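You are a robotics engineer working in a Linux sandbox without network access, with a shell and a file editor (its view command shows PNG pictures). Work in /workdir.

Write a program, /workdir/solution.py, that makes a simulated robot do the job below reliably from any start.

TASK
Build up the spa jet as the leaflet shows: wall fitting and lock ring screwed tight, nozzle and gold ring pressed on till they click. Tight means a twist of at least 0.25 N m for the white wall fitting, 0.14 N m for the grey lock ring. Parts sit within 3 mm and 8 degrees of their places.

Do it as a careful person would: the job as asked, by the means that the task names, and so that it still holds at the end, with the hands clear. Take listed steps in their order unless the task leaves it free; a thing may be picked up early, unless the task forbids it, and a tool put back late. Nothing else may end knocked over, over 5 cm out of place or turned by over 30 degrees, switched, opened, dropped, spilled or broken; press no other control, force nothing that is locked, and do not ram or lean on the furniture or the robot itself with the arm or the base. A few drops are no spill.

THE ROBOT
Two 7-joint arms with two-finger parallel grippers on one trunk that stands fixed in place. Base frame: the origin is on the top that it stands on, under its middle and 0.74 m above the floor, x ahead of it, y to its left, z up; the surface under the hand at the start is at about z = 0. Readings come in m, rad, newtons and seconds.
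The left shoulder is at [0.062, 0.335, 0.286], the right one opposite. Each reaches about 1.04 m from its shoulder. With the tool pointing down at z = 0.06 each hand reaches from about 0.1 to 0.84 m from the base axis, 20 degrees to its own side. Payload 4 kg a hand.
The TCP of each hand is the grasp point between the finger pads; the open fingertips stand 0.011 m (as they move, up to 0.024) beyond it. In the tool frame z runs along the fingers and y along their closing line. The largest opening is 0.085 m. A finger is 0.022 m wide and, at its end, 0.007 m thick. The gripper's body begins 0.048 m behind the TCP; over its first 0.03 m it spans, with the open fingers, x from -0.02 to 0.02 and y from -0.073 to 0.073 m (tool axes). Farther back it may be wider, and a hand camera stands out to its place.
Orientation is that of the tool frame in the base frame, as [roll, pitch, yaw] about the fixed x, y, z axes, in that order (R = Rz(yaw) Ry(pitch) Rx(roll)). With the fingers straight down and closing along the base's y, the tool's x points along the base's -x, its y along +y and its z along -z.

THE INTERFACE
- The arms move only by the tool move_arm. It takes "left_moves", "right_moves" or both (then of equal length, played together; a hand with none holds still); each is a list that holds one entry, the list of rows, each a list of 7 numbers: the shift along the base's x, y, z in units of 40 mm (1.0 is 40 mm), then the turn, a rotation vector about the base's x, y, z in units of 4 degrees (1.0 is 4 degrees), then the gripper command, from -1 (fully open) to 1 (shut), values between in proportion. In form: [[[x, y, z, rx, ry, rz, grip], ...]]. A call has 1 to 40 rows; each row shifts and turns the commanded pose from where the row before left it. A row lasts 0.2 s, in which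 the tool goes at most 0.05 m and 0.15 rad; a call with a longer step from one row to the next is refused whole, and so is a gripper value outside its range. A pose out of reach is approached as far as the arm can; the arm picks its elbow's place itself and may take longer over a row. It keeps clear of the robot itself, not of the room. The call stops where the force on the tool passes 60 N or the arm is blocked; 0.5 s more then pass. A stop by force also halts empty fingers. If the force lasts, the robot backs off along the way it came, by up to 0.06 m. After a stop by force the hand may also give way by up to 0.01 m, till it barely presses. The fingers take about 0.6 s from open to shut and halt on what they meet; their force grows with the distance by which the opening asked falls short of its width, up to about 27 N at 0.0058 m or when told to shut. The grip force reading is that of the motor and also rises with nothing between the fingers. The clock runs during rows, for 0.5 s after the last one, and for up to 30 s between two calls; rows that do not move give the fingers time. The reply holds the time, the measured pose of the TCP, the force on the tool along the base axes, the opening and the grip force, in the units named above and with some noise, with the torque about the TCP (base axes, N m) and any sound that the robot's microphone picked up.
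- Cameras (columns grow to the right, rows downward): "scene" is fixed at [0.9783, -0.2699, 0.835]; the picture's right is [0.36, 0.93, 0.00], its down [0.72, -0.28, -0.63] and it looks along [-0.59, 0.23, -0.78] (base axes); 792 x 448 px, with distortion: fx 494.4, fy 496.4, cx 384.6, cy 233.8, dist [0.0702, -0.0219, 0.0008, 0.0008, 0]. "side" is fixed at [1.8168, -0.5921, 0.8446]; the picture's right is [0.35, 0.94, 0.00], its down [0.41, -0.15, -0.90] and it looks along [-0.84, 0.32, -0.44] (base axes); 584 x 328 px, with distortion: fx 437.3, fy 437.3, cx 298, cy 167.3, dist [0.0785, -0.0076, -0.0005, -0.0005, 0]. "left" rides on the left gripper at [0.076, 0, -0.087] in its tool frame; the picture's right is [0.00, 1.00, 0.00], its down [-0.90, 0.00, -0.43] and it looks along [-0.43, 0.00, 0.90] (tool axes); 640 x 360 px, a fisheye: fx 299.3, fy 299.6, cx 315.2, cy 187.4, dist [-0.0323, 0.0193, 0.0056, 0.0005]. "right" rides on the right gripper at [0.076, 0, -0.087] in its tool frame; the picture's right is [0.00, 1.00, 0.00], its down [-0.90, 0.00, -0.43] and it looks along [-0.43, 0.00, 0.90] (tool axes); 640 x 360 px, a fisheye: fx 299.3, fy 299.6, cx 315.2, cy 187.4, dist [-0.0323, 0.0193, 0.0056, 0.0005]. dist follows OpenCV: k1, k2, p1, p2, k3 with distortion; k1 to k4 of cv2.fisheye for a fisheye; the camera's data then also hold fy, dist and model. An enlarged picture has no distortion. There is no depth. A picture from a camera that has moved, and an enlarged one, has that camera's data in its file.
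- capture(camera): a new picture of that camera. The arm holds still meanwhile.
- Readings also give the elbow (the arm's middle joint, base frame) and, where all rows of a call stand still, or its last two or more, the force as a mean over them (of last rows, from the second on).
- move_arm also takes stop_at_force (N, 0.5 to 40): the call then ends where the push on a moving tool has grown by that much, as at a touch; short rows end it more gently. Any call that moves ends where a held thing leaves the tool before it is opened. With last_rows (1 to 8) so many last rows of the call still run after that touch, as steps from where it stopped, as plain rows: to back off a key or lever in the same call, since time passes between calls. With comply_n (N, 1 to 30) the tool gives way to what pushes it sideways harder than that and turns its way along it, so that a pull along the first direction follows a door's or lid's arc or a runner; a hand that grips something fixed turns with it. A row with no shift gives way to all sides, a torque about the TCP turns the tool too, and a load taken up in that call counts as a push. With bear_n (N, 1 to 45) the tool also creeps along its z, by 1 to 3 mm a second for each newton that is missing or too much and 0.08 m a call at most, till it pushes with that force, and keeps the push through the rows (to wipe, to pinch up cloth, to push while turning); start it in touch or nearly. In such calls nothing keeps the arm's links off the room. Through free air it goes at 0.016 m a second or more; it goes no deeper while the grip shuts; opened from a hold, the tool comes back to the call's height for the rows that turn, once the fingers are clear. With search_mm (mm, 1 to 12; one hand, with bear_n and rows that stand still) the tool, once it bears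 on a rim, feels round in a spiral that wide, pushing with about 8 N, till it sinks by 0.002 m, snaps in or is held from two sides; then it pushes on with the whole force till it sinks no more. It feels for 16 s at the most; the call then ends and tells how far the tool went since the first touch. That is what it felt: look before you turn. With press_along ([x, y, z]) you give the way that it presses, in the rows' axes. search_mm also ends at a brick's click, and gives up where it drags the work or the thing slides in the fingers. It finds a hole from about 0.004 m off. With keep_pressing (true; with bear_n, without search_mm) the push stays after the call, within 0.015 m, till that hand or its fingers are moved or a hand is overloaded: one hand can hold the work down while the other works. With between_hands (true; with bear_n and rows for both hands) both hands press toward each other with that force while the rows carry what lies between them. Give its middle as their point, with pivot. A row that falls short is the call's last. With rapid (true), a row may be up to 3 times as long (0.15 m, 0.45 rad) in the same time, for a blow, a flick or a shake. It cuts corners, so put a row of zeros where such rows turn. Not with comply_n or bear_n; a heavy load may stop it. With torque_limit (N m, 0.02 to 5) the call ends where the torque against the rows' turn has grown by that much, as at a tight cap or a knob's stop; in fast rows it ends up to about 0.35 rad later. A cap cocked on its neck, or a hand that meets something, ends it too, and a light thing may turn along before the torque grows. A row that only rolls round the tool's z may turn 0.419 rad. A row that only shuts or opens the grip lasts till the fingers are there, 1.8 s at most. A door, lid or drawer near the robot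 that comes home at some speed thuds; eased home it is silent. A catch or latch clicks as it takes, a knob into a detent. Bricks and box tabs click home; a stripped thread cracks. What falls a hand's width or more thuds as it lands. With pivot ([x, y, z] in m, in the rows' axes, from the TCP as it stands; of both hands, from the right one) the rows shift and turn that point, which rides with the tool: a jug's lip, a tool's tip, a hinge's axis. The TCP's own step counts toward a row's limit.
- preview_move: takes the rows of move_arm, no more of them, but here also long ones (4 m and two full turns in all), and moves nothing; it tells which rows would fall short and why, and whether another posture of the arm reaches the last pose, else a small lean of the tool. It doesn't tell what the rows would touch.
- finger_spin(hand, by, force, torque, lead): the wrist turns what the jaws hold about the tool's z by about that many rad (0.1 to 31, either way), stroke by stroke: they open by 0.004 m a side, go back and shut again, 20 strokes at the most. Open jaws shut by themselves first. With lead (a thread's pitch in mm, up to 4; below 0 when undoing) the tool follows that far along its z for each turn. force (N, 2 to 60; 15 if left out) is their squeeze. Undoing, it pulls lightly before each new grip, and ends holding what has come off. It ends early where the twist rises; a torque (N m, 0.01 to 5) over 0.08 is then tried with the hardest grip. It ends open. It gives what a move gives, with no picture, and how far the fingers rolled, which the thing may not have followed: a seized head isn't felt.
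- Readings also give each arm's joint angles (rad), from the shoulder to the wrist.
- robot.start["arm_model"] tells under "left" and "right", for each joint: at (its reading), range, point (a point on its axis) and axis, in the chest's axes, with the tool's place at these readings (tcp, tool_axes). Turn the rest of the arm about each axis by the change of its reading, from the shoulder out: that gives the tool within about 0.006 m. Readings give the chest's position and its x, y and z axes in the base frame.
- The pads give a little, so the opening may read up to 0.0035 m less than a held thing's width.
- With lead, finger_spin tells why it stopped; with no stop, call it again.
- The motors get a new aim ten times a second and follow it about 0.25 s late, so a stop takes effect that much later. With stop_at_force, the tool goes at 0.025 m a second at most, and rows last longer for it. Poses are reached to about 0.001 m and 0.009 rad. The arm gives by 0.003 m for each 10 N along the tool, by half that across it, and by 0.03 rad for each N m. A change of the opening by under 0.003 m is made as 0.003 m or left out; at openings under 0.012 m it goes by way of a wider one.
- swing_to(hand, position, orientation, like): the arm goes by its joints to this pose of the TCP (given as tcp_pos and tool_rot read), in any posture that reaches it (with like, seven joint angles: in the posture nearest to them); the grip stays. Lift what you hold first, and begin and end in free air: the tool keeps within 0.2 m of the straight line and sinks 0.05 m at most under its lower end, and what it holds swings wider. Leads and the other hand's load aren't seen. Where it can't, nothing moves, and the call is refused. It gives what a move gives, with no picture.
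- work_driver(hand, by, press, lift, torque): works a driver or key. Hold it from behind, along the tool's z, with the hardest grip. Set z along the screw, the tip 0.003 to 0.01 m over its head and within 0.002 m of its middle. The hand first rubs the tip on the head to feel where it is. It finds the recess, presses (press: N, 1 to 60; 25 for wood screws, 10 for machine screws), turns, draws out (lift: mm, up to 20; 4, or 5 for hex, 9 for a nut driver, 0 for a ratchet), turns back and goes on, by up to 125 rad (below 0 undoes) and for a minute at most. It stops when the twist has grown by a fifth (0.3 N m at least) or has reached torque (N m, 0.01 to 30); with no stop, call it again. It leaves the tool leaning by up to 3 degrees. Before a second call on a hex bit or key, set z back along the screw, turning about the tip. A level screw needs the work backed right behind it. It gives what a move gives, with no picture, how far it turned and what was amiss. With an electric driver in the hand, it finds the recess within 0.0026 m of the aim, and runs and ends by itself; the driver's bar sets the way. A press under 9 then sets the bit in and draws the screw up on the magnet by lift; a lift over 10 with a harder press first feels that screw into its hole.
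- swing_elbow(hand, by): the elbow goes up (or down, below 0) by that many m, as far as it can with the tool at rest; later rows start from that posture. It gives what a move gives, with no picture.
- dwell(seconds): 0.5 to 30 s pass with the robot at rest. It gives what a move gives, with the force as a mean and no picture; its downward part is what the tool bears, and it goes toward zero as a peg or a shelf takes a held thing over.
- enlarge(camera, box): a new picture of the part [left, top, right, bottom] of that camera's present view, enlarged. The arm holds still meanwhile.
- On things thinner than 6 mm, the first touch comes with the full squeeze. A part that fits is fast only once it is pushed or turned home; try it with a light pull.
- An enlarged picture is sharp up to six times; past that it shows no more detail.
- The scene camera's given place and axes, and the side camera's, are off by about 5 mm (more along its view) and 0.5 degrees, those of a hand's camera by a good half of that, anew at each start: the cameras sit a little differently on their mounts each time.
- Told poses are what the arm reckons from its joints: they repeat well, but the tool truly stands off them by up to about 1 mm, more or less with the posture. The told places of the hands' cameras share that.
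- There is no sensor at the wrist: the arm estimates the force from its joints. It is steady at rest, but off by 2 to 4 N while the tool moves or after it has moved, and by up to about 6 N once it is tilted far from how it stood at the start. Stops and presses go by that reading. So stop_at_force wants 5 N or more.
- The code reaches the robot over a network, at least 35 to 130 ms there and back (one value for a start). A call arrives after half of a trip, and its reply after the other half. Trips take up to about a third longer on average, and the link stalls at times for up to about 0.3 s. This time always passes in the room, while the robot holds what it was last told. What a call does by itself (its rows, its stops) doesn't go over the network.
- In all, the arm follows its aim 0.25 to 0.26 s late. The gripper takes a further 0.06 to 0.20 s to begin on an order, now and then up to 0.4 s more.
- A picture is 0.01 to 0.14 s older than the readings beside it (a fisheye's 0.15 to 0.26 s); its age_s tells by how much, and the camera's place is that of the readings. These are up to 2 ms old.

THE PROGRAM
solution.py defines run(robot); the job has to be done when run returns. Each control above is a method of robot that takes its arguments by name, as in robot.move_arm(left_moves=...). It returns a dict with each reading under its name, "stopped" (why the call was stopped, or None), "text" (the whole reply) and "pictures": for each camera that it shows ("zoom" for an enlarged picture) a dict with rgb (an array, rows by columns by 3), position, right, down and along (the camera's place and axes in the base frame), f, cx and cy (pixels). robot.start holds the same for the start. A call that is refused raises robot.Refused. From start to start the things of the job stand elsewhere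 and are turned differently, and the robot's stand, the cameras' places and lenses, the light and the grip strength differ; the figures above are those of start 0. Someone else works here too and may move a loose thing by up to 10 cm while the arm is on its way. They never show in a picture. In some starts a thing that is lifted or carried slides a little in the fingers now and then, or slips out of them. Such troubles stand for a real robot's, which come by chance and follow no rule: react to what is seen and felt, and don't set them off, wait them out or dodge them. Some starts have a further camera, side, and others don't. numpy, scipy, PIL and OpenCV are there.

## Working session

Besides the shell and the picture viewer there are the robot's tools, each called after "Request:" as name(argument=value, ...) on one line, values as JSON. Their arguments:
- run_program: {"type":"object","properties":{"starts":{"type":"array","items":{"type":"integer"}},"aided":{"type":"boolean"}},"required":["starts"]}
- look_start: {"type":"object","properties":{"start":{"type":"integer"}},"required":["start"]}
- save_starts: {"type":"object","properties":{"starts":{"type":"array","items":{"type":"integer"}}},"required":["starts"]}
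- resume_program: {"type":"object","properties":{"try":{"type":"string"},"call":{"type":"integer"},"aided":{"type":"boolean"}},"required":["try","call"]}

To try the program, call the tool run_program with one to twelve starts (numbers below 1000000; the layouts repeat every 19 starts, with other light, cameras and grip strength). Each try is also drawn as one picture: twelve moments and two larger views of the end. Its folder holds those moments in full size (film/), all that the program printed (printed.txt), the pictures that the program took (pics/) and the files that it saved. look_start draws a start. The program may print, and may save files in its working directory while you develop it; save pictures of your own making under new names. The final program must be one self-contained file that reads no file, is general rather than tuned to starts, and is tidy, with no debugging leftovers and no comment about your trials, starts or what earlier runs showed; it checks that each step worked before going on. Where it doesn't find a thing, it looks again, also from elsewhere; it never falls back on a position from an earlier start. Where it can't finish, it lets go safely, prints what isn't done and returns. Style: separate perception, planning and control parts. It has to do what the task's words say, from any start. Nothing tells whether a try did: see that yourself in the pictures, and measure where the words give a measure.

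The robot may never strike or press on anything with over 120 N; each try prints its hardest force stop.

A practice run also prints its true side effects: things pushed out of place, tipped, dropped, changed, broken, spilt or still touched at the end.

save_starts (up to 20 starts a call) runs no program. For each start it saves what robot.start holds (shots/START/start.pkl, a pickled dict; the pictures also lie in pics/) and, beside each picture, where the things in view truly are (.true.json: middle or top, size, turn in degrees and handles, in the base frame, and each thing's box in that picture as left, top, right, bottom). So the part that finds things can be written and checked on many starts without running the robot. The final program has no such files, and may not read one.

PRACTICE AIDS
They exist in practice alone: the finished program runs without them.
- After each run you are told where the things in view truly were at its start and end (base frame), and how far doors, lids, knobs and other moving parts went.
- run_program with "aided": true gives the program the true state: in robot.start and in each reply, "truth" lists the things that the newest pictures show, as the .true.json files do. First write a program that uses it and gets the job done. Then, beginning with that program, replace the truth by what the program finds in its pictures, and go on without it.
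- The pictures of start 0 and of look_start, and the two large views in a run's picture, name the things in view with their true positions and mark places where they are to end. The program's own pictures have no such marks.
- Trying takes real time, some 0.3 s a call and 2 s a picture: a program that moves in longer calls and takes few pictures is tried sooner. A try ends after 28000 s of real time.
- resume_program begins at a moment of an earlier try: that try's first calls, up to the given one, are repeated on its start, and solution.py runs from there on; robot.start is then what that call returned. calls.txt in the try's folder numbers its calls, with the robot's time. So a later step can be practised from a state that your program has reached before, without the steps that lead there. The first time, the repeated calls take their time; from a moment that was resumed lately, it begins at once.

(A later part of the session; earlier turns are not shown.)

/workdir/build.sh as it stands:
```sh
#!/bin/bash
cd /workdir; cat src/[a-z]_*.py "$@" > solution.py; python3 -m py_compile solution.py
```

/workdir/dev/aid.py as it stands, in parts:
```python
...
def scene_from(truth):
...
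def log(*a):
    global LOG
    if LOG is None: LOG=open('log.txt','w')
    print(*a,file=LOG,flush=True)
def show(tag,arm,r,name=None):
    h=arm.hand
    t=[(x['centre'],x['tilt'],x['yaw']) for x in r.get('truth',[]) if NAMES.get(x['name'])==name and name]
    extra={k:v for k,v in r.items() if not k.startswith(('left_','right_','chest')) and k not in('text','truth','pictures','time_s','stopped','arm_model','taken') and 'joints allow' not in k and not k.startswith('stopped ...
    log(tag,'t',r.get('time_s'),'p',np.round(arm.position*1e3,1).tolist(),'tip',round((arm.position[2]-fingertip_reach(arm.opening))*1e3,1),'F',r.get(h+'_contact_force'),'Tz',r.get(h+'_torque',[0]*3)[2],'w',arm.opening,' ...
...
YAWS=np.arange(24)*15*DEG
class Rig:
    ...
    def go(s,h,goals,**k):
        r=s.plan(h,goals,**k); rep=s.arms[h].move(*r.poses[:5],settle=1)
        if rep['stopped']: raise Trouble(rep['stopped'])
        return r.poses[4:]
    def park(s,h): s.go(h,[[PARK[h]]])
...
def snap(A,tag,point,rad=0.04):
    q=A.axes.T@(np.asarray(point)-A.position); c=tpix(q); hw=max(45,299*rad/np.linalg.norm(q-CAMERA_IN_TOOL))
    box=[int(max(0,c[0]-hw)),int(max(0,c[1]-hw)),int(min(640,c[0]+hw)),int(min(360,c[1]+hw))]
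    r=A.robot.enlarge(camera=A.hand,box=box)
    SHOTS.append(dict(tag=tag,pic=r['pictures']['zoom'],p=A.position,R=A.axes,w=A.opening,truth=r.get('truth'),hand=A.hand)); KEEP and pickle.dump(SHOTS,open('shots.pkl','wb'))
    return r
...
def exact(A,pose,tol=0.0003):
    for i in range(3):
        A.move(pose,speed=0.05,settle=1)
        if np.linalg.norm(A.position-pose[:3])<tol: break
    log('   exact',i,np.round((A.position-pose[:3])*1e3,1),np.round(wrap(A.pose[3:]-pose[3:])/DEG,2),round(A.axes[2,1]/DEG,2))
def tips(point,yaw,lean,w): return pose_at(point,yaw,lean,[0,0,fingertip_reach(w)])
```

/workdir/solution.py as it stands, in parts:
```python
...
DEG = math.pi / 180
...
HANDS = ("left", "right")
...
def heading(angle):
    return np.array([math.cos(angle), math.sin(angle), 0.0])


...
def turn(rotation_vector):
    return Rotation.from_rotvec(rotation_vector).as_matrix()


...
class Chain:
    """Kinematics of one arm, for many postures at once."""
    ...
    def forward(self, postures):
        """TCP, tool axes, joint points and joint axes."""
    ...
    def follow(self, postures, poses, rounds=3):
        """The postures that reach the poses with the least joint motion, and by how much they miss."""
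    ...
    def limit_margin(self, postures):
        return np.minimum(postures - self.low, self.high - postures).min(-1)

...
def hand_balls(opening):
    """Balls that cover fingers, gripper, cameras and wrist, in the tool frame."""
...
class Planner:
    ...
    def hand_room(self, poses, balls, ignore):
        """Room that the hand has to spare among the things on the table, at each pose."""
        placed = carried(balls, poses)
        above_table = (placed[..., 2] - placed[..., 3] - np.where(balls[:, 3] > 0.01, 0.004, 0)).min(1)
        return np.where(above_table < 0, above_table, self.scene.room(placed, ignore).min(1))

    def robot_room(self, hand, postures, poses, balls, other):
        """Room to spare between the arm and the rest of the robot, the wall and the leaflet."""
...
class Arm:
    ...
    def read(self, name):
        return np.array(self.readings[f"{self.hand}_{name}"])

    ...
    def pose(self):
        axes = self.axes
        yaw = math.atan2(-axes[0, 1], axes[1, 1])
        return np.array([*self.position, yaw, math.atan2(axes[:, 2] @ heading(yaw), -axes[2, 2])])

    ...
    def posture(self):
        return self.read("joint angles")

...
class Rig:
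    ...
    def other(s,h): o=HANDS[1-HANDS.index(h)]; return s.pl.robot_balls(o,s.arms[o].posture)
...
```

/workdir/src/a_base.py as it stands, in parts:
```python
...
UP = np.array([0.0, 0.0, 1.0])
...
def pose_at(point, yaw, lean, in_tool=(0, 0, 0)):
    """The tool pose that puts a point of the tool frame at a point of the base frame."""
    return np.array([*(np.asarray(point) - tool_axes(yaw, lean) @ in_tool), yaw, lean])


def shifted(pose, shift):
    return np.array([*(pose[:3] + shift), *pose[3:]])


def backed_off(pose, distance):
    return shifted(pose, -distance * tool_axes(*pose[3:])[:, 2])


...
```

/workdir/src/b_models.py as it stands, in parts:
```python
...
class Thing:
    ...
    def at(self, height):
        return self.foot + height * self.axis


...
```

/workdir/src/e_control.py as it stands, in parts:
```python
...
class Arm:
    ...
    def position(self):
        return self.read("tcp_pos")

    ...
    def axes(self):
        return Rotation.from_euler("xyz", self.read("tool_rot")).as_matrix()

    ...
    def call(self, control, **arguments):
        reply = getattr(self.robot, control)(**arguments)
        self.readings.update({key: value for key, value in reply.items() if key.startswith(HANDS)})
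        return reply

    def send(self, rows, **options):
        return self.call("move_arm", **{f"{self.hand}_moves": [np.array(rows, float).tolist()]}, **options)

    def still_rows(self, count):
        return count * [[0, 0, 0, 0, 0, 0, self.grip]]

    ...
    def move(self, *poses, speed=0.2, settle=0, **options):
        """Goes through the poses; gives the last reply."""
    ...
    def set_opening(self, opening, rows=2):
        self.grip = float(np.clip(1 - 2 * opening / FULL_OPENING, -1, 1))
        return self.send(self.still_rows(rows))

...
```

```bash
cd /workdir && cat src/d_planning.py src/e_control.py
```

```text
# ======================================================================================
# Planning
# ======================================================================================

class Chain:
    """Kinematics of one arm, for many postures at once."""

    def __init__(self, start, hand):
        model = start["arm_model"][hand]
        origin, chest = np.array(start["chest position"]), np.array(start["chest axes"]).T
        self.zero = np.array(model["at"])
        self.low, self.high = np.array(model["range"]).T
        self.points = np.array(model["point"]) @ chest.T + origin
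        self.axes = np.array([unit(chest @ axis) for axis in model["axis"]])
        self.tcp = chest @ model["tcp"] + origin
        self.tool = Rotation.from_matrix(chest @ np.array(model["tool_axes"]).T).as_matrix()
        self.cross = np.array([np.cross(np.eye(3), axis) for axis in self.axes])

    def forward(self, postures):
        """TCP, tool axes, joint points and joint axes."""
        angles = np.atleast_2d(postures) - self.zero
        rotation, offset = np.tile(np.eye(3), (len(angles), 1, 1)), np.zeros((len(angles), 3))
        points, axes = [], []
        for point, axis, cross, angle in zip(self.points, self.axes, self.cross, angles.T[:, :, None, None]):
            points.append(rotation @ point + offset)
            axes.append(rotation @ axis)
            rotation = rotation @ (np.eye(3) + np.sin(angle) * cross + (1 - np.cos(angle)) * (cross @ cross))
            offset = points[-1] - rotation @ point
        return rotation @ self.tcp + offset, rotation @ self.tool, np.stack(points, 1), np.stack(axes, 1)

    def follow(self, postures, poses, rounds=3):
        """The postures that reach the poses with the least joint motion, and by how much they miss."""
        wanted = tool_axes(poses[:, 3], poses[:, 4])
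        for remaining in range(rounds, -1, -1):
            tcp, tool, points, axes = self.forward(postures)
            error = np.hstack([poses[:, :3] - tcp, 0.15 * np.cross(tool, wanted, axis=1).sum(2)])
            if not remaining:
                return postures, np.linalg.norm(error, axis=1)
            jacobian = np.concatenate([np.cross(axes, tcp[:, None] - points), 0.3 * axes], 2)
            normal = jacobian.transpose(0, 2, 1) @ jacobian + 2e-4 * np.eye(6)
            postures = postures + np.clip((jacobian @ np.linalg.solve(normal, error[..., None]))[..., 0], -0.4, 0.4)

    def limit_margin(self, postures):
        return np.minimum(postures - self.low, self.high - postures).min(-1)

    def link_balls(self, postures):
        """Balls (x, y, z, radius) that cover the arm from its shoulder to its wrist."""
        points = self.forward(postures)[2]
        share = np.linspace(0, 1, 7)[1:, None]
        upper = points[:, 1:2] + share * (points[:, 3:4] - points[:, 1:2])
        fore = points[:, 3:4] + share * (points[:, 5:6] - points[:, 3:4])
        centres = np.concatenate([upper, fore], 1)
        return np.concatenate([centres, np.full((*centres.shape[:2], 1), 0.062)], 2)

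    def column_balls(self):
        x, y = self.points[0, :2]
        return np.array([[x, y, z, 0.055] for z in np.arange(0.0, 0.2, 0.03)]
                        + [[x, y, z, 0.066] for z in (0.22, 0.26, 0.3)])


def hand_balls(opening):
    """Balls that cover fingers, gripper, cameras and wrist, in the tool frame."""
    tip, half = fingertip_reach(opening), opening / 2
    balls = [[0.082, 0, -0.097, 0.024], [0.055, 0, -0.112, 0.014], [-0.048, 0, -0.095, 0.024],
             [-0.048, 0, -0.12, 0.024], [0, 0, -0.09, 0.028], [0, 0, -0.122, 0.042]]
    balls += [[0, 0, z, 0.048] for z in (-0.16, -0.2, -0.24, -0.28)]
    for side in (-1, 1):
        for x in (-0.0075, 0.0075):
            balls += [[x, side * (half + 0.0035), tip - back, 0.0035] for back in (0.0035, 0.012, 0.022, 0.032)]
        balls += [[0, side * (half + 0.006), tip - back, 0.008] for back in (0.014, 0.026)]
        balls += [[0, side * (half + 0.012), tip - 0.048, 0.016], [0, side * 0.02, -0.068, 0.021],
                  [0, side * (0.04 + 0.4 * half), tip - 0.07, 0.018], [0, side * 0.05, -0.085, 0.02],
                  [0.058, side * 0.025, -0.15, 0.026]]
    return np.array(balls)


def carried(balls, poses):
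    """Balls of the tool frame as they stand in the base frame at each of the poses."""
    centres = poses[:, None, :3] + balls[:, :3] @ tool_axes(poses[:, 3], poses[:, 4]).transpose(0, 2, 1)
    return np.concatenate([centres, np.broadcast_to(balls[:, 3:], (*centres.shape[:2], 1))], 2)


MAST_BALLS = np.array([[-0.18 * share, 0, 0.1 + 0.65 * share, 0.028] for share in np.linspace(0, 1, 20)]
                      + [[0, 0, z, 0.05] for z in (0.01, 0.04, 0.07)]
                      + [[x, 0, 0.1, 0.034] for x in (-0.07, -0.035, 0.02, 0.05)] + [[-0.15, 0, 0.85, 0.1]])


def gap_to_balls(balls, others):
    flat = balls.reshape(-1, 4)
    squares = (flat[:, :3] ** 2).sum(1)[:, None] + (others[:, :3] ** 2).sum(1) - 2 * flat[:, :3] @ others[:, :3].T
    gaps = (np.sqrt(np.maximum(squares, 0)) - others[:, 3]).min(1) - flat[:, 3]
    return gaps.reshape(balls.shape[:-1])


@dataclass
class Route:
    """Tool poses to pass in straight lines, the postures there, and what speaks against the route."""
    poses: np.ndarray
    postures: np.ndarray
    cost: float
    choice: int


class Planner:
    """Chooses, among the ways to do a step, the one that keeps best clear of limits and obstacles."""

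    def __init__(self, start, scene):
        self.chains = {hand: Chain(start, hand) for hand in HANDS}
        self.scene = scene

    def robot_balls(self, hand, posture, opening=FULL_OPENING):
        chain = self.chains[hand]
        tcp, tool = (value[0] for value in chain.forward(posture)[:2])
        in_tool = hand_balls(opening)
        gripper = np.column_stack([tcp + in_tool[:, :3] @ tool.T, in_tool[:, 3]])
        return np.vstack([chain.column_balls(), chain.link_balls(posture)[0], gripper[in_tool[:, 3] > 0.007]])

    def hand_room(self, poses, balls, ignore):
        """Room that the hand has to spare among the things on the table, at each pose."""
        placed = carried(balls, poses)
        above_table = (placed[..., 2] - placed[..., 3] - np.where(balls[:, 3] > 0.01, 0.004, 0)).min(1)
        return np.where(above_table < 0, above_table, self.scene.room(placed, ignore).min(1))

    def robot_room(self, hand, postures, poses, balls, other):
        """Room to spare between the arm and the rest of the robot, the wall and the leaflet."""
        chain = self.chains[hand]
        links, gripper = chain.link_balls(postures), carried(balls[balls[:, 3] > 0.007], poses)
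        fixed = np.vstack([MAST_BALLS, other])
        own = np.minimum(gap_to_balls(gripper, chain.column_balls()).min(1),
                         gap_to_balls(links[:, 8:], chain.column_balls()).min(1))
        upper_arm = np.linalg.norm(gripper[:, :, None, :3] - links[:, None, :3, :3], axis=3) - gripper[:, :, None, 3]
        robot = np.minimum.reduce([own, upper_arm.min((1, 2)) - 0.06, gap_to_balls(links, fixed).min(1),
                                   gap_to_balls(gripper, fixed).min(1)])
        return np.minimum(robot - 0.008, self.scene.room_to_walls(links).min(1))

    def trace(self, hand, posture, routes, balls, other, ignore=()):
        """Follows routes (route, corner, pose) as the arm would. Gives postures at the corners and costs."""
        chain = self.chains[hand]
        alive = np.arange(len(routes))
        postures = np.tile(posture, (len(routes), routes.shape[1], 1))
        costs = np.zeros(len(routes))
        current = postures[:, 0].copy()
        excuse = min(0.0, self.hand_room(routes[:1, 0], balls, ignore)[0],
                     self.robot_room(hand, current[:1], routes[:1, 0], balls, other)[0]) - 0.001
        slack = min(0.08, chain.limit_margin(posture) - 0.02)
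        for corner in range(1, routes.shape[1]):
            legs = routes[:, corner] - routes[:, corner - 1]
            steps = math.ceil(np.abs(legs[alive] / [0.025, 0.025, 0.025, 0.2, 0.12]).max(initial=0.01))
            worst = np.zeros(len(routes))
            for share in np.linspace(0, 1, steps + 1)[1:]:
                if not len(alive):
                    break
                poses = routes[alive, corner - 1] + share * legs[alive]
                reached, miss = chain.follow(current[alive], poses)
                margin = chain.limit_margin(reached)
                near_things = self.hand_room(poses, balls, ignore)
                near_robot = self.robot_room(hand, reached, poses, balls, other)
                jump = np.abs(reached - current[alive]).max(1)
                fine = (miss < 0.002) & (margin > slack) & (reached[:, 3] > 0.16) & (jump < 0.7) \
                    & (np.minimum(near_things, near_robot) > excuse)
                strain = (3 * np.maximum(0, 0.35 - margin) + np.maximum(0, 0.5 - reached[:, 3])
                          + np.maximum(0, 0.35 - np.abs(reached[:, 5]))
                          + 60 * np.maximum(0, 0.015 - near_things) + 20 * np.maximum(0, 0.05 - near_robot))
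                worst[alive] = np.maximum(worst[alive], strain)
                current[alive] = reached
                alive = alive[fine]
            postures[:, corner] = current
            costs += worst / 2 + 0.6 * np.linalg.norm(legs[:, :3], axis=1) + 0.06 * np.abs(legs[:, 3:]).sum(1)
        costs[np.setdiff1d(np.arange(len(routes)), alive)] = np.inf
        return postures, costs

    def routes(self, hand, posture, pose, goals, balls, other, ignore=(), penalties=0.0):
        """Routes from a pose to each of the goals (a goal is a run of poses), the cheapest first.

        A route rises, crosses and turns at one height, then comes down on the goal's first pose.
        """
        goals = np.array(goals, float)
        penalties = np.broadcast_to(penalties, len(goals))
        clear = self.hand_room(goals.reshape(-1, 5), balls, ignore).reshape(goals.shape[:2]).min(1) > 0
        joint_7, found = posture[6], []
        sense = -np.sign(self.chains[hand].forward(posture)[3][0, 6] @ tool_axes(*pose[3:])[:, 2])
        for rise, inward in ((0, 0), (0.07, 0), (0.16, 0), (0.07, 0.5), (0.2, 0.5), (0.3, 0), (0.1, 1)):
            options, choices = [], []
            for choice in np.flatnonzero(clear):
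                goal = goals[choice].copy()
                goal[:, 3] += pose[3] + wrap(goal[0, 3] - pose[3]) - goal[0, 3]
                for lap in (0, -2 * math.pi, 2 * math.pi):
                    if abs(joint_7 + sense * (goal[0, 3] + lap - pose[3])) < 4.4:
                        options.append(self.corners(hand, pose, goal + [0, 0, 0, lap, 0], rise, inward))
                        choices.append(choice)
            if not options:
                break
            postures, costs = self.trace(hand, posture, np.array(options), balls, other, ignore)
            found += [Route(*entry, cost + penalties[choice], choice)
                      for *entry, cost, choice in zip(options, postures, costs, choices) if np.isfinite(cost)]
            if found and min(route.cost for route in found) < penalties[clear].min() + 1.2 + 3 * rise + inward:
                break
        return sorted(found, key=lambda route: route.cost)

    def corners(self, hand, pose, goal, rise, inward):
        """A route's corners; with inward, its middle is drawn toward the arm's most comfortable place."""
        if pose[2] > 0.5 or goal[0, 2] > 0.5:
            heights = [max(pose[2], 0.2 + rise), max(goal[0, 2], 0.2 + rise)]
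        else:
            heights = 2 * [max(pose[2], goal[0, 2], min(pose[2], goal[0, 2]) + rise)]
        leave, arrive = pose.copy(), goal[0].copy()
        leave[2], arrive[2] = heights
        middle = (leave + arrive) / 2
        shoulder = self.chains[hand].points[1]
        comfortable = [shoulder[0] + 0.33, 0.3 * shoulder[1], max(0.25, min(heights)), middle[3], 0]
        middle += inward * (comfortable - middle)
        return np.vstack([pose, leave, middle, arrive, goal])


# ======================================================================================
# Control
# ======================================================================================

class Arm:
    """Moves one arm through tool poses and keeps its newest readings."""

    def __init__(self, robot, hand, readings):
        self.robot, self.hand, self.readings = robot, hand, readings
        self.grip = -1.0

    def read(self, name):
        return np.array(self.readings[f"{self.hand}_{name}"])

    @property
    def position(self):
        return self.read("tcp_pos")

    @property
    def axes(self):
        return Rotation.from_euler("xyz", self.read("tool_rot")).as_matrix()

    @property
    def pose(self):
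        axes = self.axes
        yaw = math.atan2(-axes[0, 1], axes[1, 1])
        return np.array([*self.position, yaw, math.atan2(axes[:, 2] @ heading(yaw), -axes[2, 2])])

    @property
    def posture(self):
        return self.read("joint angles")

    @property
    def opening(self):
        return float(self.read("gripper_width"))

    def call(self, control, **arguments):
        reply = getattr(self.robot, control)(**arguments)
        self.readings.update({key: value for key, value in reply.items() if key.startswith(HANDS)})
        return reply

    def send(self, rows, **options):
        return self.call("move_arm", **{f"{self.hand}_moves": [np.array(rows, float).tolist()]}, **options)

    def still_rows(self, count):
        return count * [[0, 0, 0, 0, 0, 0, self.grip]]

    def rows_through(self, poses, speed):
        """Rows that lead from where the tool is through the poses, at a speed in m/s."""
        rows, position, axes, last = [], self.position, self.axes, self.pose
        poses = np.array(poses, float)
        poses[:, 3] += last[3] + wrap(poses[0, 3] - last[3]) - poses[0, 3]
        for pose in poses:
            leg = pose - last
            count = math.ceil(max(np.linalg.norm(leg[:3]) / (0.2 * speed), math.hypot(*leg[3:]) / 0.135))
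            if np.abs(leg).max() < 1e-4 and rows:
                continue
            for share in np.linspace(0, 1, max(count, 1) + 1)[1:]:
                step = last + share * leg
                step_axes = tool_axes(*step[3:])
                rotation = Rotation.from_matrix(step_axes @ axes.T).as_rotvec()
                rows.append([*((step[:3] - position) / 0.04), *(rotation / (4 * DEG)), self.grip])
                position, axes = step[:3], step_axes
            last = pose
        return rows

    def move(self, *poses, speed=0.2, settle=0, **options):
        """Goes through the poses; gives the last reply."""
        rows = self.rows_through(poses, speed) + self.still_rows(settle)
        for first in range(0, len(rows), 40):
            reply = self.send(rows[first:first + 40], **options)
            if reply["stopped"]:
                break
        return reply

    def set_opening(self, opening, rows=2):
        self.grip = float(np.clip(1 - 2 * opening / FULL_OPENING, -1, 1))
        return self.send(self.still_rows(rows))

    def enlarge(self, box):
        return self.robot.enlarge(camera=self.hand, box=[int(round(edge)) for edge in box])["pictures"]["zoom"]
```

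```bash
cd /workdir && cat dev/aid.py dev/e7.py dev/geo.py dev/meas.py mont.py sh.py
```

```text
import pickle,time,json
NAMES={'black gasket':'gasket','red ball seat':'seat','silver eyeball':'eyeball','blue nozzle':'nozzle','white wall fitting':'fitting','grey lock ring':'lock','gold face ring':'gold'}
def thing_from(t):
    n=NAMES[t['name']]; c=np.array(t['centre']); y=t['yaw']*DEG; tl=t['tilt']*DEG
    ax=np.array([math.cos(y)*math.sin(tl),math.sin(y)*math.sin(tl),math.cos(tl)])
    return Thing(n,c-ax*SIZES[n][1]/2,ax)
def scene_from(truth):
    T={t['name']:t for t in truth}; s=Scene()
    b=T['jet parts block']; a=b['yaw']*DEG
    s.block=np.array([*b['centre'][:2],a+math.pi/2]); s.body=np.array([*(np.array(b['centre'])+0.19*heading(a))[:2],a])
    l=T['spa jet leaflet']; s.leaflet=np.array([*l['centre'][:2],l['yaw']*DEG+math.pi/2])
    s.wall=np.array([*(s.body[:2]+0.466*heading(a+math.pi/2)[:2]),a+math.pi/2])
    g=T.get('gasket rest',T['black gasket']); s.rest=np.array([*g['centre'][:2],g['yaw']*DEG])
    s.things={NAMES[n]:thing_from(t) for n,t in T.items() if n in NAMES}
    return s
LOG=None
def log(*a):
    global LOG
    if LOG is None: LOG=open('log.txt','w')
    print(*a,file=LOG,flush=True)
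def show(tag,arm,r,name=None):
    h=arm.hand
    t=[(x['centre'],x['tilt'],x['yaw']) for x in r.get('truth',[]) if NAMES.get(x['name'])==name and name]
    extra={k:v for k,v in r.items() if not k.startswith(('left_','right_','chest')) and k not in('text','truth','pictures','time_s','stopped','arm_model','taken') and 'joints allow' not in k and not k.startswith('stopped')}
    log(tag,'t',r.get('time_s'),'p',np.round(arm.position*1e3,1).tolist(),'tip',round((arm.position[2]-fingertip_reach(arm.opening))*1e3,1),'F',r.get(h+'_contact_force'),'Tz',r.get(h+'_torque',[0]*3)[2],'w',arm.opening,'g',r.get(h+'_gripper_force'),(r['stopped'] or '')[:75],extra or '',t or '')
PARK={'left':np.array([0.42,0.30,0.78,0,65*DEG]),'right':np.array([0.42,-0.30,0.78,0,65*DEG])}
YAWS=np.arange(24)*15*DEG
class Rig:
    def __init__(s,robot,scene):
        s.robot=robot; s.scene=scene; rd=dict(robot.start); s.arms={h:Arm(robot,h,rd) for h in HANDS}; s.pl=Planner(robot.start,scene)
    def other(s,h): o=HANDS[1-HANDS.index(h)]; return s.pl.robot_balls(o,s.arms[o].posture)
    def plan(s,h,goals,opening=0.085,ignore=(),pen=0.,held=None):
        a=s.arms[h]; b=hand_balls(opening)
        if held is not None: b=np.vstack([b,held])
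        r=s.pl.routes(h,a.posture,a.pose,goals,b,s.other(h),ignore,pen)
        if not r: raise Trouble('no route')
        return r[0]
    def go(s,h,goals,**k):
        r=s.plan(h,goals,**k); rep=s.arms[h].move(*r.poses[:5],settle=1)
        if rep['stopped']: raise Trouble(rep['stopped'])
        return r.poses[4:]
    def park(s,h): s.go(h,[[PARK[h]]])
SHOTS=[]; KEEP=True
def tpix(p):
    q=np.asarray(p)-CAMERA_IN_TOOL; a=np.array([-0.431,0,0.902]); d=np.array([-0.902,0,-0.431])
    v=np.array([q[1],q@d]); t=math.atan2(np.linalg.norm(v),q@a); return np.array([315.2,187.4])+299.3*t*v/max(1e-9,np.linalg.norm(v))
def snap(A,tag,point,rad=0.04):
    q=A.axes.T@(np.asarray(point)-A.position); c=tpix(q); hw=max(45,299*rad/np.linalg.norm(q-CAMERA_IN_TOOL))
    box=[int(max(0,c[0]-hw)),int(max(0,c[1]-hw)),int(min(640,c[0]+hw)),int(min(360,c[1]+hw))]
    r=A.robot.enlarge(camera=A.hand,box=box)
    SHOTS.append(dict(tag=tag,pic=r['pictures']['zoom'],p=A.position,R=A.axes,w=A.opening,truth=r.get('truth'),hand=A.hand)); KEEP and pickle.dump(SHOTS,open('shots.pkl','wb'))
    return r
def tr(r,name): return thing_from([t for t in r['truth'] if NAMES.get(t['name'])==name][0])
def exact(A,pose,tol=0.0003):
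    for i in range(3):
        A.move(pose,speed=0.05,settle=1)
        if np.linalg.norm(A.position-pose[:3])<tol: break
    log('   exact',i,np.round((A.position-pose[:3])*1e3,1),np.round(wrap(A.pose[3:]-pose[3:])/DEG,2),round(A.axes[2,1]/DEG,2))
def tips(point,yaw,lean,w): return pose_at(point,yaw,lean,[0,0,fingertip_reach(w)])
KEEP=False
def run(robot):
    sc=scene_from(robot.start['truth']); rig=Rig(robot,sc); D=dict(start=robot.start,survey=[],cal=[],hover=[])
    rig.park('right')
    for h,s in (('left',1),('right',-1)):
        A=rig.arms[h]
        for xs,lean,z in (((0.2,0.24,0.28),-20*DEG,0.47),((0.5,0.45,0.4),5*DEG,0.5)):
            G=[[pose_at([x,y*s,z],0,lean,CAMERA_IN_TOOL)] for x in xs for y in (0.14,0.08,0)]
            try:
                rig.go(h,G,pen=np.arange(len(G))*0.3); A.send(A.still_rows(1))
                D['survey'].append(dict(pic=robot.capture(camera=h)['pictures'][h],hand=h,q=dict(A.readings))); log(h,np.round(A.pose,2))
            except Trouble as e: log('survey',h,xs,e)
        top=np.array([*sc.body[:2],0.084])
        for yaw,d in ((0,0.075),(90,0.04),(180,0.075)):
            rig.go(h,[[pose_at(top,s*yaw*DEG,0,[0,0,d])]]); A.send(A.still_rows(1)); snap(A,'cal',top,0.042); D['cal'].append(SHOTS.pop())
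        for n,t in list(sc.things.items()):
            if 'done'+n in D: continue
            G=[];pen=[]; top=t.at(SIZES[n][1]/2); top[2]*=2
            for lean in (0,-20,20,-35,35,-50):
                for y in YAWS[::2]: G.append([pose_at(top,y,lean*DEG,[0,0,0.07])]); pen.append(abs(lean)*0.1)
            try: r=rig.plan(h,G,pen=np.array(pen))
            except Trouble as e: log(h,n,e); continue
            if h=='left' and (r.cost>2.5 or top[1]<-0.05 and r.cost>1.0): continue
            log(h,n,round(r.cost,2),np.round(r.poses[-1],2)); A.move(*r.poses,settle=2); rr=snap(A,n,top,0.045); D['hover'].append(SHOTS.pop()); D['done'+n]=1
            if n in('eyeball','gasket','gold'): D.setdefault('wide',[]).append(dict(pic=robot.capture(camera=h)['pictures'][h],hand=h,q=dict(A.readings)))
        rig.park(h)
    D['survey'].append(dict(pic=robot.capture(camera='scene')['pictures']['scene'],hand=None,q=dict(A.readings)))
    pickle.dump(D,open('data.pkl','wb'))
import pickle,sys,numpy as np,cv2
from scipy.spatial.transform import Rotation as Rot
def projc(z,P):
    A=np.array([z['right'],z['down'],z['along']]).T; Q=(np.asarray(P,float)-z['position'])@A
    x,y=Q[...,0]/Q[...,2],Q[...,1]/Q[...,2]; fy=z.get('fy',z['f'])
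    if z.get('model')=='fisheye':
        r=np.hypot(Q[...,0],Q[...,1]); t=np.arctan2(r,Q[...,2]); k=z['dist']; d=t*(1+k[0]*t**2+k[1]*t**4+k[2]*t**6+k[3]*t**8)
        x,y=Q[...,0]/r*d,Q[...,1]/r*d
    elif 'dist' in z:
        k=z['dist']; r2=x*x+y*y; s=1+k[0]*r2+k[1]*r2*r2; x,y=x*s,y*s
    return np.stack([z['f']*x+z['cx'],fy*y+z['cy']],-1)
def plane(z,o,ex,ey,nx,ny,res,grid=None):
    u,v=np.meshgrid(np.arange(nx),np.arange(ny))
    P=np.array(o)+res*(u[...,None]*np.array(ex)+v[...,None]*np.array(ey))
    uv=projc(z,P).astype(np.float32); im=cv2.remap(z['rgb'],uv[...,0],uv[...,1],cv2.INTER_LINEAR)
    if grid:
        g=int(round(grid/res)); im[::g]=im[::g]//2+np.uint8([127,0,127]); im[:,::g]=im[:,::g]//2+np.uint8([127,0,127])
    return im
def st(s): return pickle.load(open(f'/workdir/shots/{s}/start.pkl','rb'))
import pickle,sys,numpy as np,cv2
sys.path.insert(0,'/workdir')
from mont import mont
from scipy.spatial.transform import Rotation as Rot
from scipy.optimize import least_squares
from scipy.ndimage import map_coordinates
def cam(z,cal):
    A=np.array([z['right'],z['down'],z['along']]).T
    return z['position']+A@cal[:3], A@Rot.from_rotvec(cal[3:]).as_matrix()
def proj(z,P,cal):
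    p,A=cam(z,cal); Q=(P-p)@A
    return np.stack([z['f']*Q[...,0]/Q[...,2]+z['cx'],z['f']*Q[...,1]/Q[...,2]+z['cy']],-1)
th=np.linspace(0,2*np.pi,120,endpoint=False)
def circ(x,y,r,h): return np.stack([x+r*np.cos(th),y+r*np.sin(th),h+0*th],-1)
def edges(z,uv,w):
    t=np.roll(uv,-1,0)-np.roll(uv,1,0); n=np.stack([t[:,1],-t[:,0]],1); n/=np.linalg.norm(n,axis=1)[:,None]
    s=np.arange(-w,w+.1,0.5); pts=uv[:,None]+n[:,None]*s[None,:,None]
    im=cv2.GaussianBlur(z['rgb'].astype(np.float32),(0,0),1.0)
    v=cv2.remap(im,pts[...,0].astype(np.float32),pts[...,1].astype(np.float32),cv2.INTER_LINEAR,borderMode=cv2.BORDER_REPLICATE)
    g=np.linalg.norm(np.gradient(v,axis=1),axis=2); k=g.argmax(1)
    return uv+n*s[k][:,None],n,g.max(1)>0.6
def rzmap(views,x,y,cal,rs,zs):
    M=np.zeros((len(zs),len(rs)))
    for z in views:
        im=cv2.GaussianBlur(z['rgb'].astype(np.float32),(0,0),1.0)
        gx=cv2.Sobel(im,-1,1,0)/8; gy=cv2.Sobel(im,-1,0,1)/8
        for i,h in enumerate(zs):
            P=np.stack([circ(x,y,r,h) for r in rs]); uv=proj(z,P,cal).astype(np.float32)
            t=np.roll(uv,-1,1)-np.roll(uv,1,1); t/=np.linalg.norm(t,axis=2,keepdims=True)
            a=cv2.remap(gx,uv[...,0],uv[...,1],cv2.INTER_LINEAR);b=cv2.remap(gy,uv[...,0],uv[...,1],cv2.INTER_LINEAR)
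            g=np.linalg.norm(a*t[...,1:2]-b*t[...,0:1],axis=2)
            M[i]+=np.minimum(g,4).mean(1)
    return M/len(views)
def peaks(M,rs,zs,n=8):
    mx=cv2.dilate(M,np.ones((15,7))); I=np.argwhere(M==mx); I=sorted(I,key=lambda i:-M[tuple(i)])[:n]
    return [(round(rs[j]*1e3,1),round(zs[i]*1e3,1),round(M[i,j],2)) for i,j in I]
if __name__=='__main__':
    o=pickle.load(open('runs/004_start0/views.pkl','rb'))
    V={k:[v[0] for v in vs] for k,vs in o.items()}
    # name: x,y,r,z, views
    G={'body':[0.46,-0.016,0.029,0.082],'seat':[0.501,-0.16,0.016,0.018],'lock':[0.631,0.025,0.0245,0.029],'gasket':[0.157,-0.121,0.029,0.013]}
    use={'body':[0,1,2,3,4],'seat':[0,1,2],'lock':[1,2],'gasket':[0,1]}
    x=np.r_[np.zeros(6),np.ravel(list(G.values()))]
    for w in (25,15,8,4,3):
        obs=[]
        for k,n in enumerate(G):
            for i in use[n]:
                obs.append((k,V[n][i],*edges(V[n][i],proj(V[n][i],circ(*x[6+4*k:10+4*k]),x[:6]),w)))
        def res(x):
            return np.concatenate([(((proj(z,circ(*x[6+4*k:10+4*k]),x[:6])-e)*n).sum(1))[ok] for k,z,e,n,ok in obs]+[x[:3]/0.003*3,x[3:6]/0.006*3,(x[[13,17,21]]-[0.018,0.029,0.013])/0.0003*5])
        s=least_squares(res,x,loss='cauchy',f_scale=w/4,x_scale=0.001); x=s.x
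        print(w,np.median(abs(s.fun)),np.round(x*1e3,1).tolist())
    cal=x[:6]; np.save('dev/cal0.npy',cal)
    rs=np.arange(0.003,0.032,0.0001)
    for k,(n,zs) in enumerate([('body',np.arange(0.04,0.095,0.0002)),('seat',np.arange(0,0.022,0.0002)),('lock',np.arange(0,0.033,0.0002)),('gasket',np.arange(0,0.02,0.0002))]):
        print(n,peaks(rzmap([V[n][i] for i in use[n]],*x[6+4*k:8+4*k],cal,rs,zs),rs,zs,10))
import sys
from PIL import Image, ImageDraw
def mont(files,out,cols=2,scale=1.0,labels=None):
    ims=[Image.open(f).convert('RGB') if isinstance(f,str) else Image.fromarray(f) for f in files]
    ims=[i.resize((int(i.width*scale),int(i.height*scale)),Image.LANCZOS) for i in ims]
    w=max(i.width for i in ims);h=max(i.height for i in ims)
    W=Image.new('RGB',(w*cols,h*((len(ims)+cols-1)//cols)))
    for k,i in enumerate(ims):
        lab=labels[k] if labels else (files[k][-28:] if isinstance(files[k],str) else str(k))
        ImageDraw.Draw(i).text((3,3),lab,fill=(255,0,255))
        W.paste(i,((k%cols)*w,(k//cols)*h))
    W.save(out)
if __name__=='__main__':
    mont(sys.argv[4:],sys.argv[1],int(sys.argv[2]),float(sys.argv[3]))
import pickle,sys,glob
from mont import mont
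d=sorted(glob.glob('runs/'+sys.argv[1]+'*'))[0]; S=pickle.load(open(d+'/shots.pkl','rb'))
if len(sys.argv)>4: S=[S[int(i)] for i in sys.argv[4].split(',')]
mont([s['pic']['rgb'][::-1,::-1].copy() for s in S],'v/a.png',int(sys.argv[2]),float(sys.argv[3]),[s['tag'] for s in S])
```

View /workdir/start0/pics/000_scene.png

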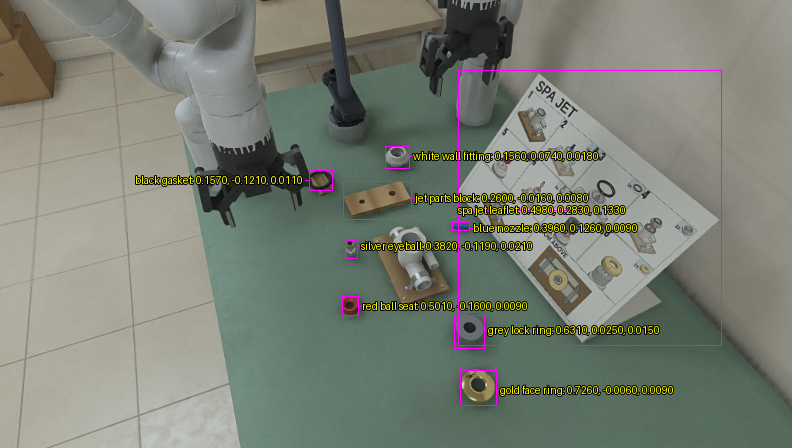

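```bash
cd /workdir && cat dev/e6.py && ls runs && python3 -c "
import json,glob
for s in range(19):
    f=glob.glob(f'shots/{s}/pics/*scene.true.json')[0]
    T=json.load(open(f))
    if s==0: print(str(T)[:1500])
"
```

```text
BODY=np.array([0.45,-0.0164,0])
def run(robot):
    sc=scene_from(robot.start['truth']); rig=Rig(robot,sc); rig.park('left'); h='right'; A=rig.arms[h]
    n=sc.things['nozzle']; A.set_opening(0.032); ya=math.atan2(n.axis[1],n.axis[0])
    # vertical pick and lay down in the open
    G=[tips(n.at(0.014)*[1,1,0]+0.002*UP,y,0,0.017) for y in (ya,ya+math.pi)]
    P=rig.go(h,[[backed_off(g,0.05),g] for g in G],opening=0.032,ignore=['nozzle']); snap(A,'lying',n.at(0.017))
    A.move(P[1],speed=0.1); exact(A,P[1]); r=A.set_opening(0,1); show('grip',A,r,'nozzle'); snap(A,'lying grip',n.at(0.017))
    A.move(shifted(P[1],0.05*UP)); del sc.things['nozzle']
    g=P[1].copy(); g[:2]=[0.6,-0.17]; g[3]+=(math.pi-ya)
    P=rig.go(h,[[shifted(g,0.03*UP),g]],opening=0.017); A.move(shifted(P[1],0.003*UP),speed=0.1); r=A.move(shifted(P[1],-0.003*UP),speed=0.01,stop_at_force=5); show('down',A,r,'nozzle')
    r=A.set_opening(0.032,1); r=A.move(shifted(P[1],0.05*UP),settle=1); r=snap(A,'laid',[0.6,-0.17,0.009]); n=tr(r,'nozzle'); log(n); ya=math.atan2(n.axis[1],n.axis[0])
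    al=45*DEG; t=n.axis*math.cos(al)-UP*math.sin(al); corner=n.at(0.030)*[1,1,0]+0.0015*UP
    G=[tips(corner-0.011*t,ya,-al,0.012),tips(corner-0.011*t,ya+math.pi,al,0.012)]
    P=rig.go(h,[[backed_off(g,0.05),g] for g in G],opening=0.032); snap(A,'lying lean',n.at(0.017)); log(P)
    A.move(P[1],speed=0.1); exact(A,P[1]); r=A.set_opening(0,1); show('grip',A,r,'nozzle'); snap(A,'lean grip',n.at(0.017))
    foot=A.axes.T@(n.foot-A.position); lean=P[1][4]-np.sign(P[1][4])*math.pi/2
    A.move(shifted(P[1],0.06*UP))
    G=[pose_at([0.6,-0.17,0],y,lean,foot) for y in YAWS]
    P=rig.go(h,[[shifted(g,0.03*UP),g] for g in G],opening=0.012); log(P); r=snap(A,'lean held',A.position+A.axes@foot); show('held',A,r,'nozzle')
    A.move(shifted(P[1],0.003*UP),speed=0.1); r=A.move(shifted(P[1],-0.003*UP),speed=0.01,stop_at_force=5); show('down',A,r,'nozzle'); log(P[1])
    r=A.set_opening(0.032,1); show('open',A,r,'nozzle'); r=A.move(backed_off(A.pose,0.05),settle=1); r=snap(A,'stood',[0.6,-0.17,0.02]); show('stood',A,r,'nozzle'); n=tr(r,'nozzle')
    G=[tips(n.at(0.025),y,0,0.012) for y in YAWS]
    P=rig.go(h,[[backed_off(g,0.05),g] for g in G],opening=0.032); snap(A,'standing',n.at(0.03))
    A.move(P[1],speed=0.1); exact(A,P[1]); r=A.set_opening(0,1); show('grip',A,r,'nozzle'); snap(A,'standing grip',n.at(0.03))
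    foot=np.array([0,0,A.position[2]]); A.move(shifted(P[1],0.12*UP))
    G=[pose_at(BODY+0.1*UP,y,0,foot) for y in YAWS]
    P=rig.go(h,[[g] for g in G],opening=0.012); snap(A,'nozzle held',BODY+0.11*UP)
    g=shifted(P[0],-0.031*UP); A.move(g,speed=0.05); exact(A,g)
    r=A.move(shifted(g,-0.018*UP),speed=0.008,stop_at_force=6); show('touch',A,r,'nozzle'); log('foot',A.position[2]-foot[2])
    for f in (12,20,28):
        r=A.send(A.still_rows(8),bear_n=f); show(f'bear{f}',A,r,'nozzle'); log('foot',A.position[2]-foot[2])
    snap(A,'pressed',BODY+0.087*UP)
    r=A.set_opening(0.02,1); show('open',A,r,'nozzle'); A.move(shifted(A.pose,0.06*UP),settle=1); r=snap(A,'nozzle in',BODY+0.087*UP); show('end',A,r,'nozzle')
002_start0
003_start0
004_start0
006_start0
007_start0
007_start2
008_start0
009_start0
010_start1
010_start16
010_start18
010_start19
010_start7
010_start9
{'time_s': 0.0, 'things': [{'name': 'black gasket', 'centre': [0.157, -0.121, 0.011], 'size': [0.058, 0.058, 0.005], 'yaw': 10.0, 'tilt': 0, 'foot_top_z': [0.008, 0.013], 'box': [309, 170, 332, 190]}, {'name': 'red ball seat', 'centre': [0.501, -0.16, 0.009], 'size': [0.032, 0.032, 0.018], 'yaw': -139.0, 'tilt': 0, 'foot_top_z': [0.0, 0.018], 'box': [342, 296, 358, 315]}, {'name': 'silver eyeball', 'centre': [0.382, -0.119, 0.021], 'size': [0.025, 0.025, 0.042], 'yaw': 43.0, 'tilt': 0, 'foot_top_z': [0.0, 0.042], 'box': [345, 240, 357, 258]}, {'name': 'blue nozzle', 'centre': [0.396, 0.126, 0.009], 'size': [0.017, 0.017, 0.034], 'yaw': -115.0, 'tilt': 90, 'foot_top_z': [0.0, 0.017], 'box': [452, 222, 469, 230]}, {'name': 'white wall fitting', 'centre': [0.156, 0.074, 0.018], 'size': [0.057, 0.057, 0.035], 'yaw': -98.0, 'tilt': 0, 'foot_top_z': [0.0, 0.035], 'box': [385, 146, 409, 168]}, {'name': 'grey lock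 ring', 'centre': [0.631, 0.025, 0.015], 'size': [0.05, 0.05, 0.029], 'yaw': 102.0, 'tilt': 0, 'foot_top_z': [0.0, 0.029], 'box': [454, 315, 484, 348]}, {'name': 'gold face ring', 'centre': [0.726, -0.006, 0.009], 'size': [0.058, 0.058, 0.018], 'yaw': 83.0, 'tilt': 0, 'foot_top_z': [0.0, 0.018], 'box': [460, 370, 496, 405]}, {'name': 'spa jet leaflet', 'centre': [0.498, 0.283, 0.133], 'size': [0.42, 0.193, 0.265], 'yaw': 6.0, 'tilt': 0, 'foot_top_z': [0.0, 0.265], 'box': [458, 70, 721, 345]}, {'name': 'jet parts block', 'centre': [0.26, -0.016, 0.008], 'size': [0.06, 0.14, 0
```

```bash
cd /workdir && cat > dev/e8.py <<'EOF'
BODY=np.array([0.45,-0.0164,0])
def pick(rig,h,name,tipz,width,yaws=YAWS,close=0,op=None):
    A=rig.arms[h]; sc=rig.scene; t=sc.things[name]; op=op or min(0.085,width+0.02); A.set_opening(op,1)
    G=[tips(t.foot+tipz*UP,y,0,width) for y in yaws]
    P=rig.go(h,[[backed_off(g,0.05),g] for g in G],opening=op,ignore=[name]); snap(A,name+' above',t.at(0.01))
    A.move(P[1],speed=0.1); exact(A,P[1]); r=A.set_opening(close,1); r=A.send(A.still_rows(3)); show('grip '+name,A,r,name); snap(A,name+' grip',t.at(0.01))
    foot=A.axes.T@(t.foot-A.position); foot[1]=0; foot[0]=0
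    r=A.move(shifted(P[1],0.14*UP),settle=2); r2=snap(A,name+' held',A.position); show('lifted',A,dict(r,truth=r2['truth']),name); del sc.things[name]
    return foot
def over(rig,h,foot,z,w,yaws=YAWS):
    A=rig.arms[h]
    P=rig.go(h,[[pose_at(BODY+(z+0.02)*UP,y,0,foot)] for y in yaws],opening=w)
    g=shifted(P[0],-0.02*UP); A.move(g,speed=0.05); exact(A,g); return g
def away(rig,h,name,w):
    A=rig.arms[h]
    r=A.set_opening(w,1); show('open',A,r,name); r=A.move(shifted(A.pose,0.05*UP),settle=2); r2=snap(A,name+' in',BODY+0.095*UP); show('end',A,dict(r,truth=r2['truth']),name)
def run(robot):
  try:
    sc=scene_from(robot.start['truth']); rig=Rig(robot,sc); rig.park('left'); h='right'; A=rig.arms[h]
    foot=pick(rig,h,'gasket',0.0005,0.056,[sc.rest[2],sc.rest[2]+math.pi],close=0.056,op=0.075)
    g=over(rig,h,foot,0.090,0.056); r=snap(A,'gasket over',BODY+0.087*UP); log([t for t in r['truth'] if 'gasket' in t['name']])
    r=A.move(shifted(g,-0.009*UP),speed=0.008,stop_at_force=5); show('touch',A,r); log('foot',A.position[2]-foot[2])
    away(rig,h,'gasket',0.075)
    foot=pick(rig,h,'fitting',0.014,0.056,op=0.08)
    g=over(rig,h,foot,0.092,0.056); snap(A,'fitting over',BODY+0.1*UP)
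    r=A.move(shifted(g,-0.02*UP),speed=0.008,stop_at_force=5); show('touch',A,r); log('foot',A.position[2]-foot[2])
    r=snap(A,'fitting touch',BODY+0.1*UP); show('truth',A,dict(r,stopped=None),'fitting')
    for i in range(3):
        r=A.call('finger_spin',hand=h,by=6.28,force=15,torque=0.3,lead=2.0); log(r['text']); show('spin',A,r); log('foot',A.position[2]-foot[2])
        r=snap(A,'spun',BODY+0.1*UP); log([t for t in r['truth'] if 'fitting' in t['name']])
  except Exception as e:
    import traceback; log(traceback.format_exc())
EOF
./build.sh dev/aid.py dev/e8.py
```

```text
(no output)
```

Request:
run_program(starts=[0], aided=true)

```text
start 0: the program ran to its end; ended at 5 s after 2 calls; force stops 0; side effects: none; picture: runs/011_start0/film.png
truly, at the start (base frame, m): black gasket middle [0.157, -0.121, 0.011], turned 10.0 degrees; red ball seat middle [0.501, -0.16, 0.009], turned -139.0 degrees; silver eyeball middle [0.382, -0.119, 0.021], turned 43.0 degrees; blue nozzle middle [0.396, 0.126, 0.009], turned -115.0 degrees; white wall fitting middle [0.156, 0.074, 0.018], turned -98.0 degrees; grey lock ring middle [0.631, 0.025, 0.015], turned 102.0 degrees; gold face ring middle [0.726, -0.006, 0.009], turned 83.0 degrees; spa jet leaflet middle [0.498, 0.283, 0.133], turned 6.0 degrees; jet parts block middle [0.26, -0.016, 0.008], turned 0.0 degrees
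truly, at the end (base frame, m): black gasket middle [0.157, -0.121, 0.011], turned 10.0 degrees; red ball seat middle [0.501, -0.16, 0.009], turned -139.0 degrees; silver eyeball middle [0.382, -0.119, 0.021], turned 43.0 degrees; blue nozzle middle [0.396, 0.126, 0.009], turned -115.0 degrees; white wall fitting middle [0.156, 0.074, 0.018], turned -98.0 degrees; grey lock ring middle [0.631, 0.025, 0.015], turned 102.0 degrees; gold face ring middle [0.726, -0.006, 0.009], turned 83.0 degrees; jet parts block middle [0.26, -0.016, 0.008], turned 0.0 degrees
```

```bash
cd /workdir && cat runs/011*/log.txt; cat runs/011*/calls.txt
```

```text
Traceback (most recent call last):
  File "solution.py", line 523, in run
    foot=pick(rig,h,'gasket',0.0005,0.056,[sc.rest[2],sc.rest[2]+math.pi],close=0.056,op=0.075)
  File "solution.py", line 508, in pick
    P=rig.go(h,[[backed_off(g,0.05),g] for g in G],opening=op,ignore=[name]); snap(A,name+' above',t.at(0.01))
  File "solution.py", line 483, in go
    r=s.plan(h,goals,**k); rep=s.arms[h].move(*r.poses[:5],settle=1)
  File "solution.py", line 480, in plan
    if not r: raise Trouble('no route')
              ^^^^^^^^^^^^^^^^^^^^^^^^^
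<run_path>.Trouble: no route

1 4.1 s move_arm
2 5.2 s move_arm
```

```bash
cd /workdir && cat > dev/fake.py <<'EOF'
import pickle,json,glob,sys,time
def load_start(s):
    st=pickle.load(open(f'/workdir/shots/{s}/start.pkl','rb'))
    T={}
    for f in sorted(glob.glob(f'/workdir/shots/{s}/pics/*.true.json')):
        for t in json.load(open(f))['things']: T[t['name']]=t
    st['truth']=list(T.values()); return st
class Fake:
    class Refused(Exception): pass
    def __init__(s,start):
        s.start=start; s.ch={h:Chain(start,h) for h in HANDS}; s.q={h:np.array(start[h+'_joint angles']) for h in HANDS}; s.w={h:0.085 for h in HANDS}; s.t=0
    def rd(s):
        r={'stopped':None,'time_s':s.t}
        for h in HANDS:
            p,R,_,_=s.ch[h].forward(s.q[h]); r[h+'_tcp_pos']=p[0]; r[h+'_tool_rot']=Rotation.from_matrix(R[0]).as_euler('xyz'); r[h+'_joint angles']=s.q[h]; r[h+'_gripper_width']=s.w[h]
        return r
    def move_arm(s,left_moves=None,right_moves=None,**k):
        for h,m in (('left',left_moves),('right',right_moves)):
            if m is None: continue
            p,R,_,_=s.ch[h].forward(s.q[h]); p=p[0]; R=R[0]
            for row in m[0]:
                p=p+0.04*np.array(row[:3]); R=turn(4*DEG*np.array(row[3:6]))@R
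                yaw=math.atan2(-R[0,1],R[1,1]); pose=np.array([*p,yaw,math.atan2(R[:,2]@heading(yaw),-R[2,2])])
                s.q[h]=s.ch[h].follow(s.q[h][None],pose[None],5)[0][0]; s.w[h]=(1-row[6])/2*0.085; s.t+=0.2
        s.t+=0.7
        return s.rd()
EOF
cat > /tmp/t1.py <<'EOF'
exec(open('/workdir/solution.py').read()); exec(open('/workdir/dev/fake.py').read())
st=load_start(0); rb=Fake(st); sc=scene_from(st['truth']); rig=Rig(rb,sc); rig.park('left'); h='right'
ch=rig.pl.chains[h]; print(np.round(ch.low,2),np.round(ch.high,2)); print(np.round(ch.points,3)); print(np.round(ch.axes,2)); print(ch.zero)
t=sc.things['gasket']
for y in (sc.rest[2],sc.rest[2]+math.pi):
    g=tips(t.foot+0.0005*UP,y,0,0.056); b=hand_balls(0.075)
    print(rig.pl.hand_room(np.array([backed_off(g,0.05),g]),b,['gasket']))
    A=rig.arms[h]; q=A.posture[None]; p0=A.pose
    for lap in (0,-2*math.pi):
      q=A.posture[None]
      for s in np.linspace(0,1,40):
        gg=g.copy(); gg[3]+=lap
        q,m=ch.follow(q,(p0+s*(gg-p0))[None])
      print(np.round(q,2),m,ch.limit_margin(q),rig.pl.robot_room(h,q,g[None],b,rig.other(h)))
EOF
python3 /tmp/t1.py
```

```text
[-3.05 -2.2  -3.05  0.03 -3.05 -2.04 -3.05] [3.05 2.2  3.05 2.53 3.05 2.04 3.05]
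[[ 0.06  -0.33   0.158]
 [ 0.057 -0.334  0.286]
 [ 0.145 -0.406  0.463]
 [ 0.234 -0.467  0.644]
 [ 0.392 -0.333  0.621]
 [ 0.474 -0.267  0.608]
 [ 0.474 -0.266  0.44 ]]
[[ 0.    0.    1.  ]
 [ 0.58  0.81  0.  ]
 [-0.44  0.31 -0.84]
 [-0.49  0.71  0.52]
 [-0.77 -0.62  0.12]
 [-0.63  0.78  0.  ]
 [-0.   -0.    1.  ]]
[-0.62169  0.56898 -1.27618  1.53327  0.54629  1.44513  2.46179]
[0.08336384 0.06628649]
[[ 0.73  0.6  -0.55  2.54  1.32  0.31  0.82]] [3.93768528e-05] [-0.00691411] [0.05920823]
[[ 1.19  0.52  0.07  2.56 -0.46  0.08 -3.63]] [1.30661899e-06] [-0.57249691] [0.05920823]
[0.08336384 0.06628649]
[[ 0.31  1.16 -1.42  2.53  1.44  1.15  3.68]] [5.26176911e-08] [-0.62731038] [0.05920823]
[[ 1.1   0.52 -0.04  2.55  0.29  0.07 -1.25]] [2.0590975e-07] [-0.02162755] [0.05920823]
```

```bash
cd /workdir && python3 - <<'EOF'
s=open('dev/e8.py').read()
s=s.replace("rig.park('left'); h='right'; A=rig.arms[h]","rig.park('right'); h='left'; A=rig.arms[h]")
s=s.replace("    foot=pick(rig,h,'fitting'","    rig.park('left'); h='right'; A=rig.arms[h]\n    foot=pick(rig,h,'fitting'")
open('dev/e8.py','w').write(s)
EOF
./build.sh dev/aid.py dev/e8.py
```

```text
(no output)
```

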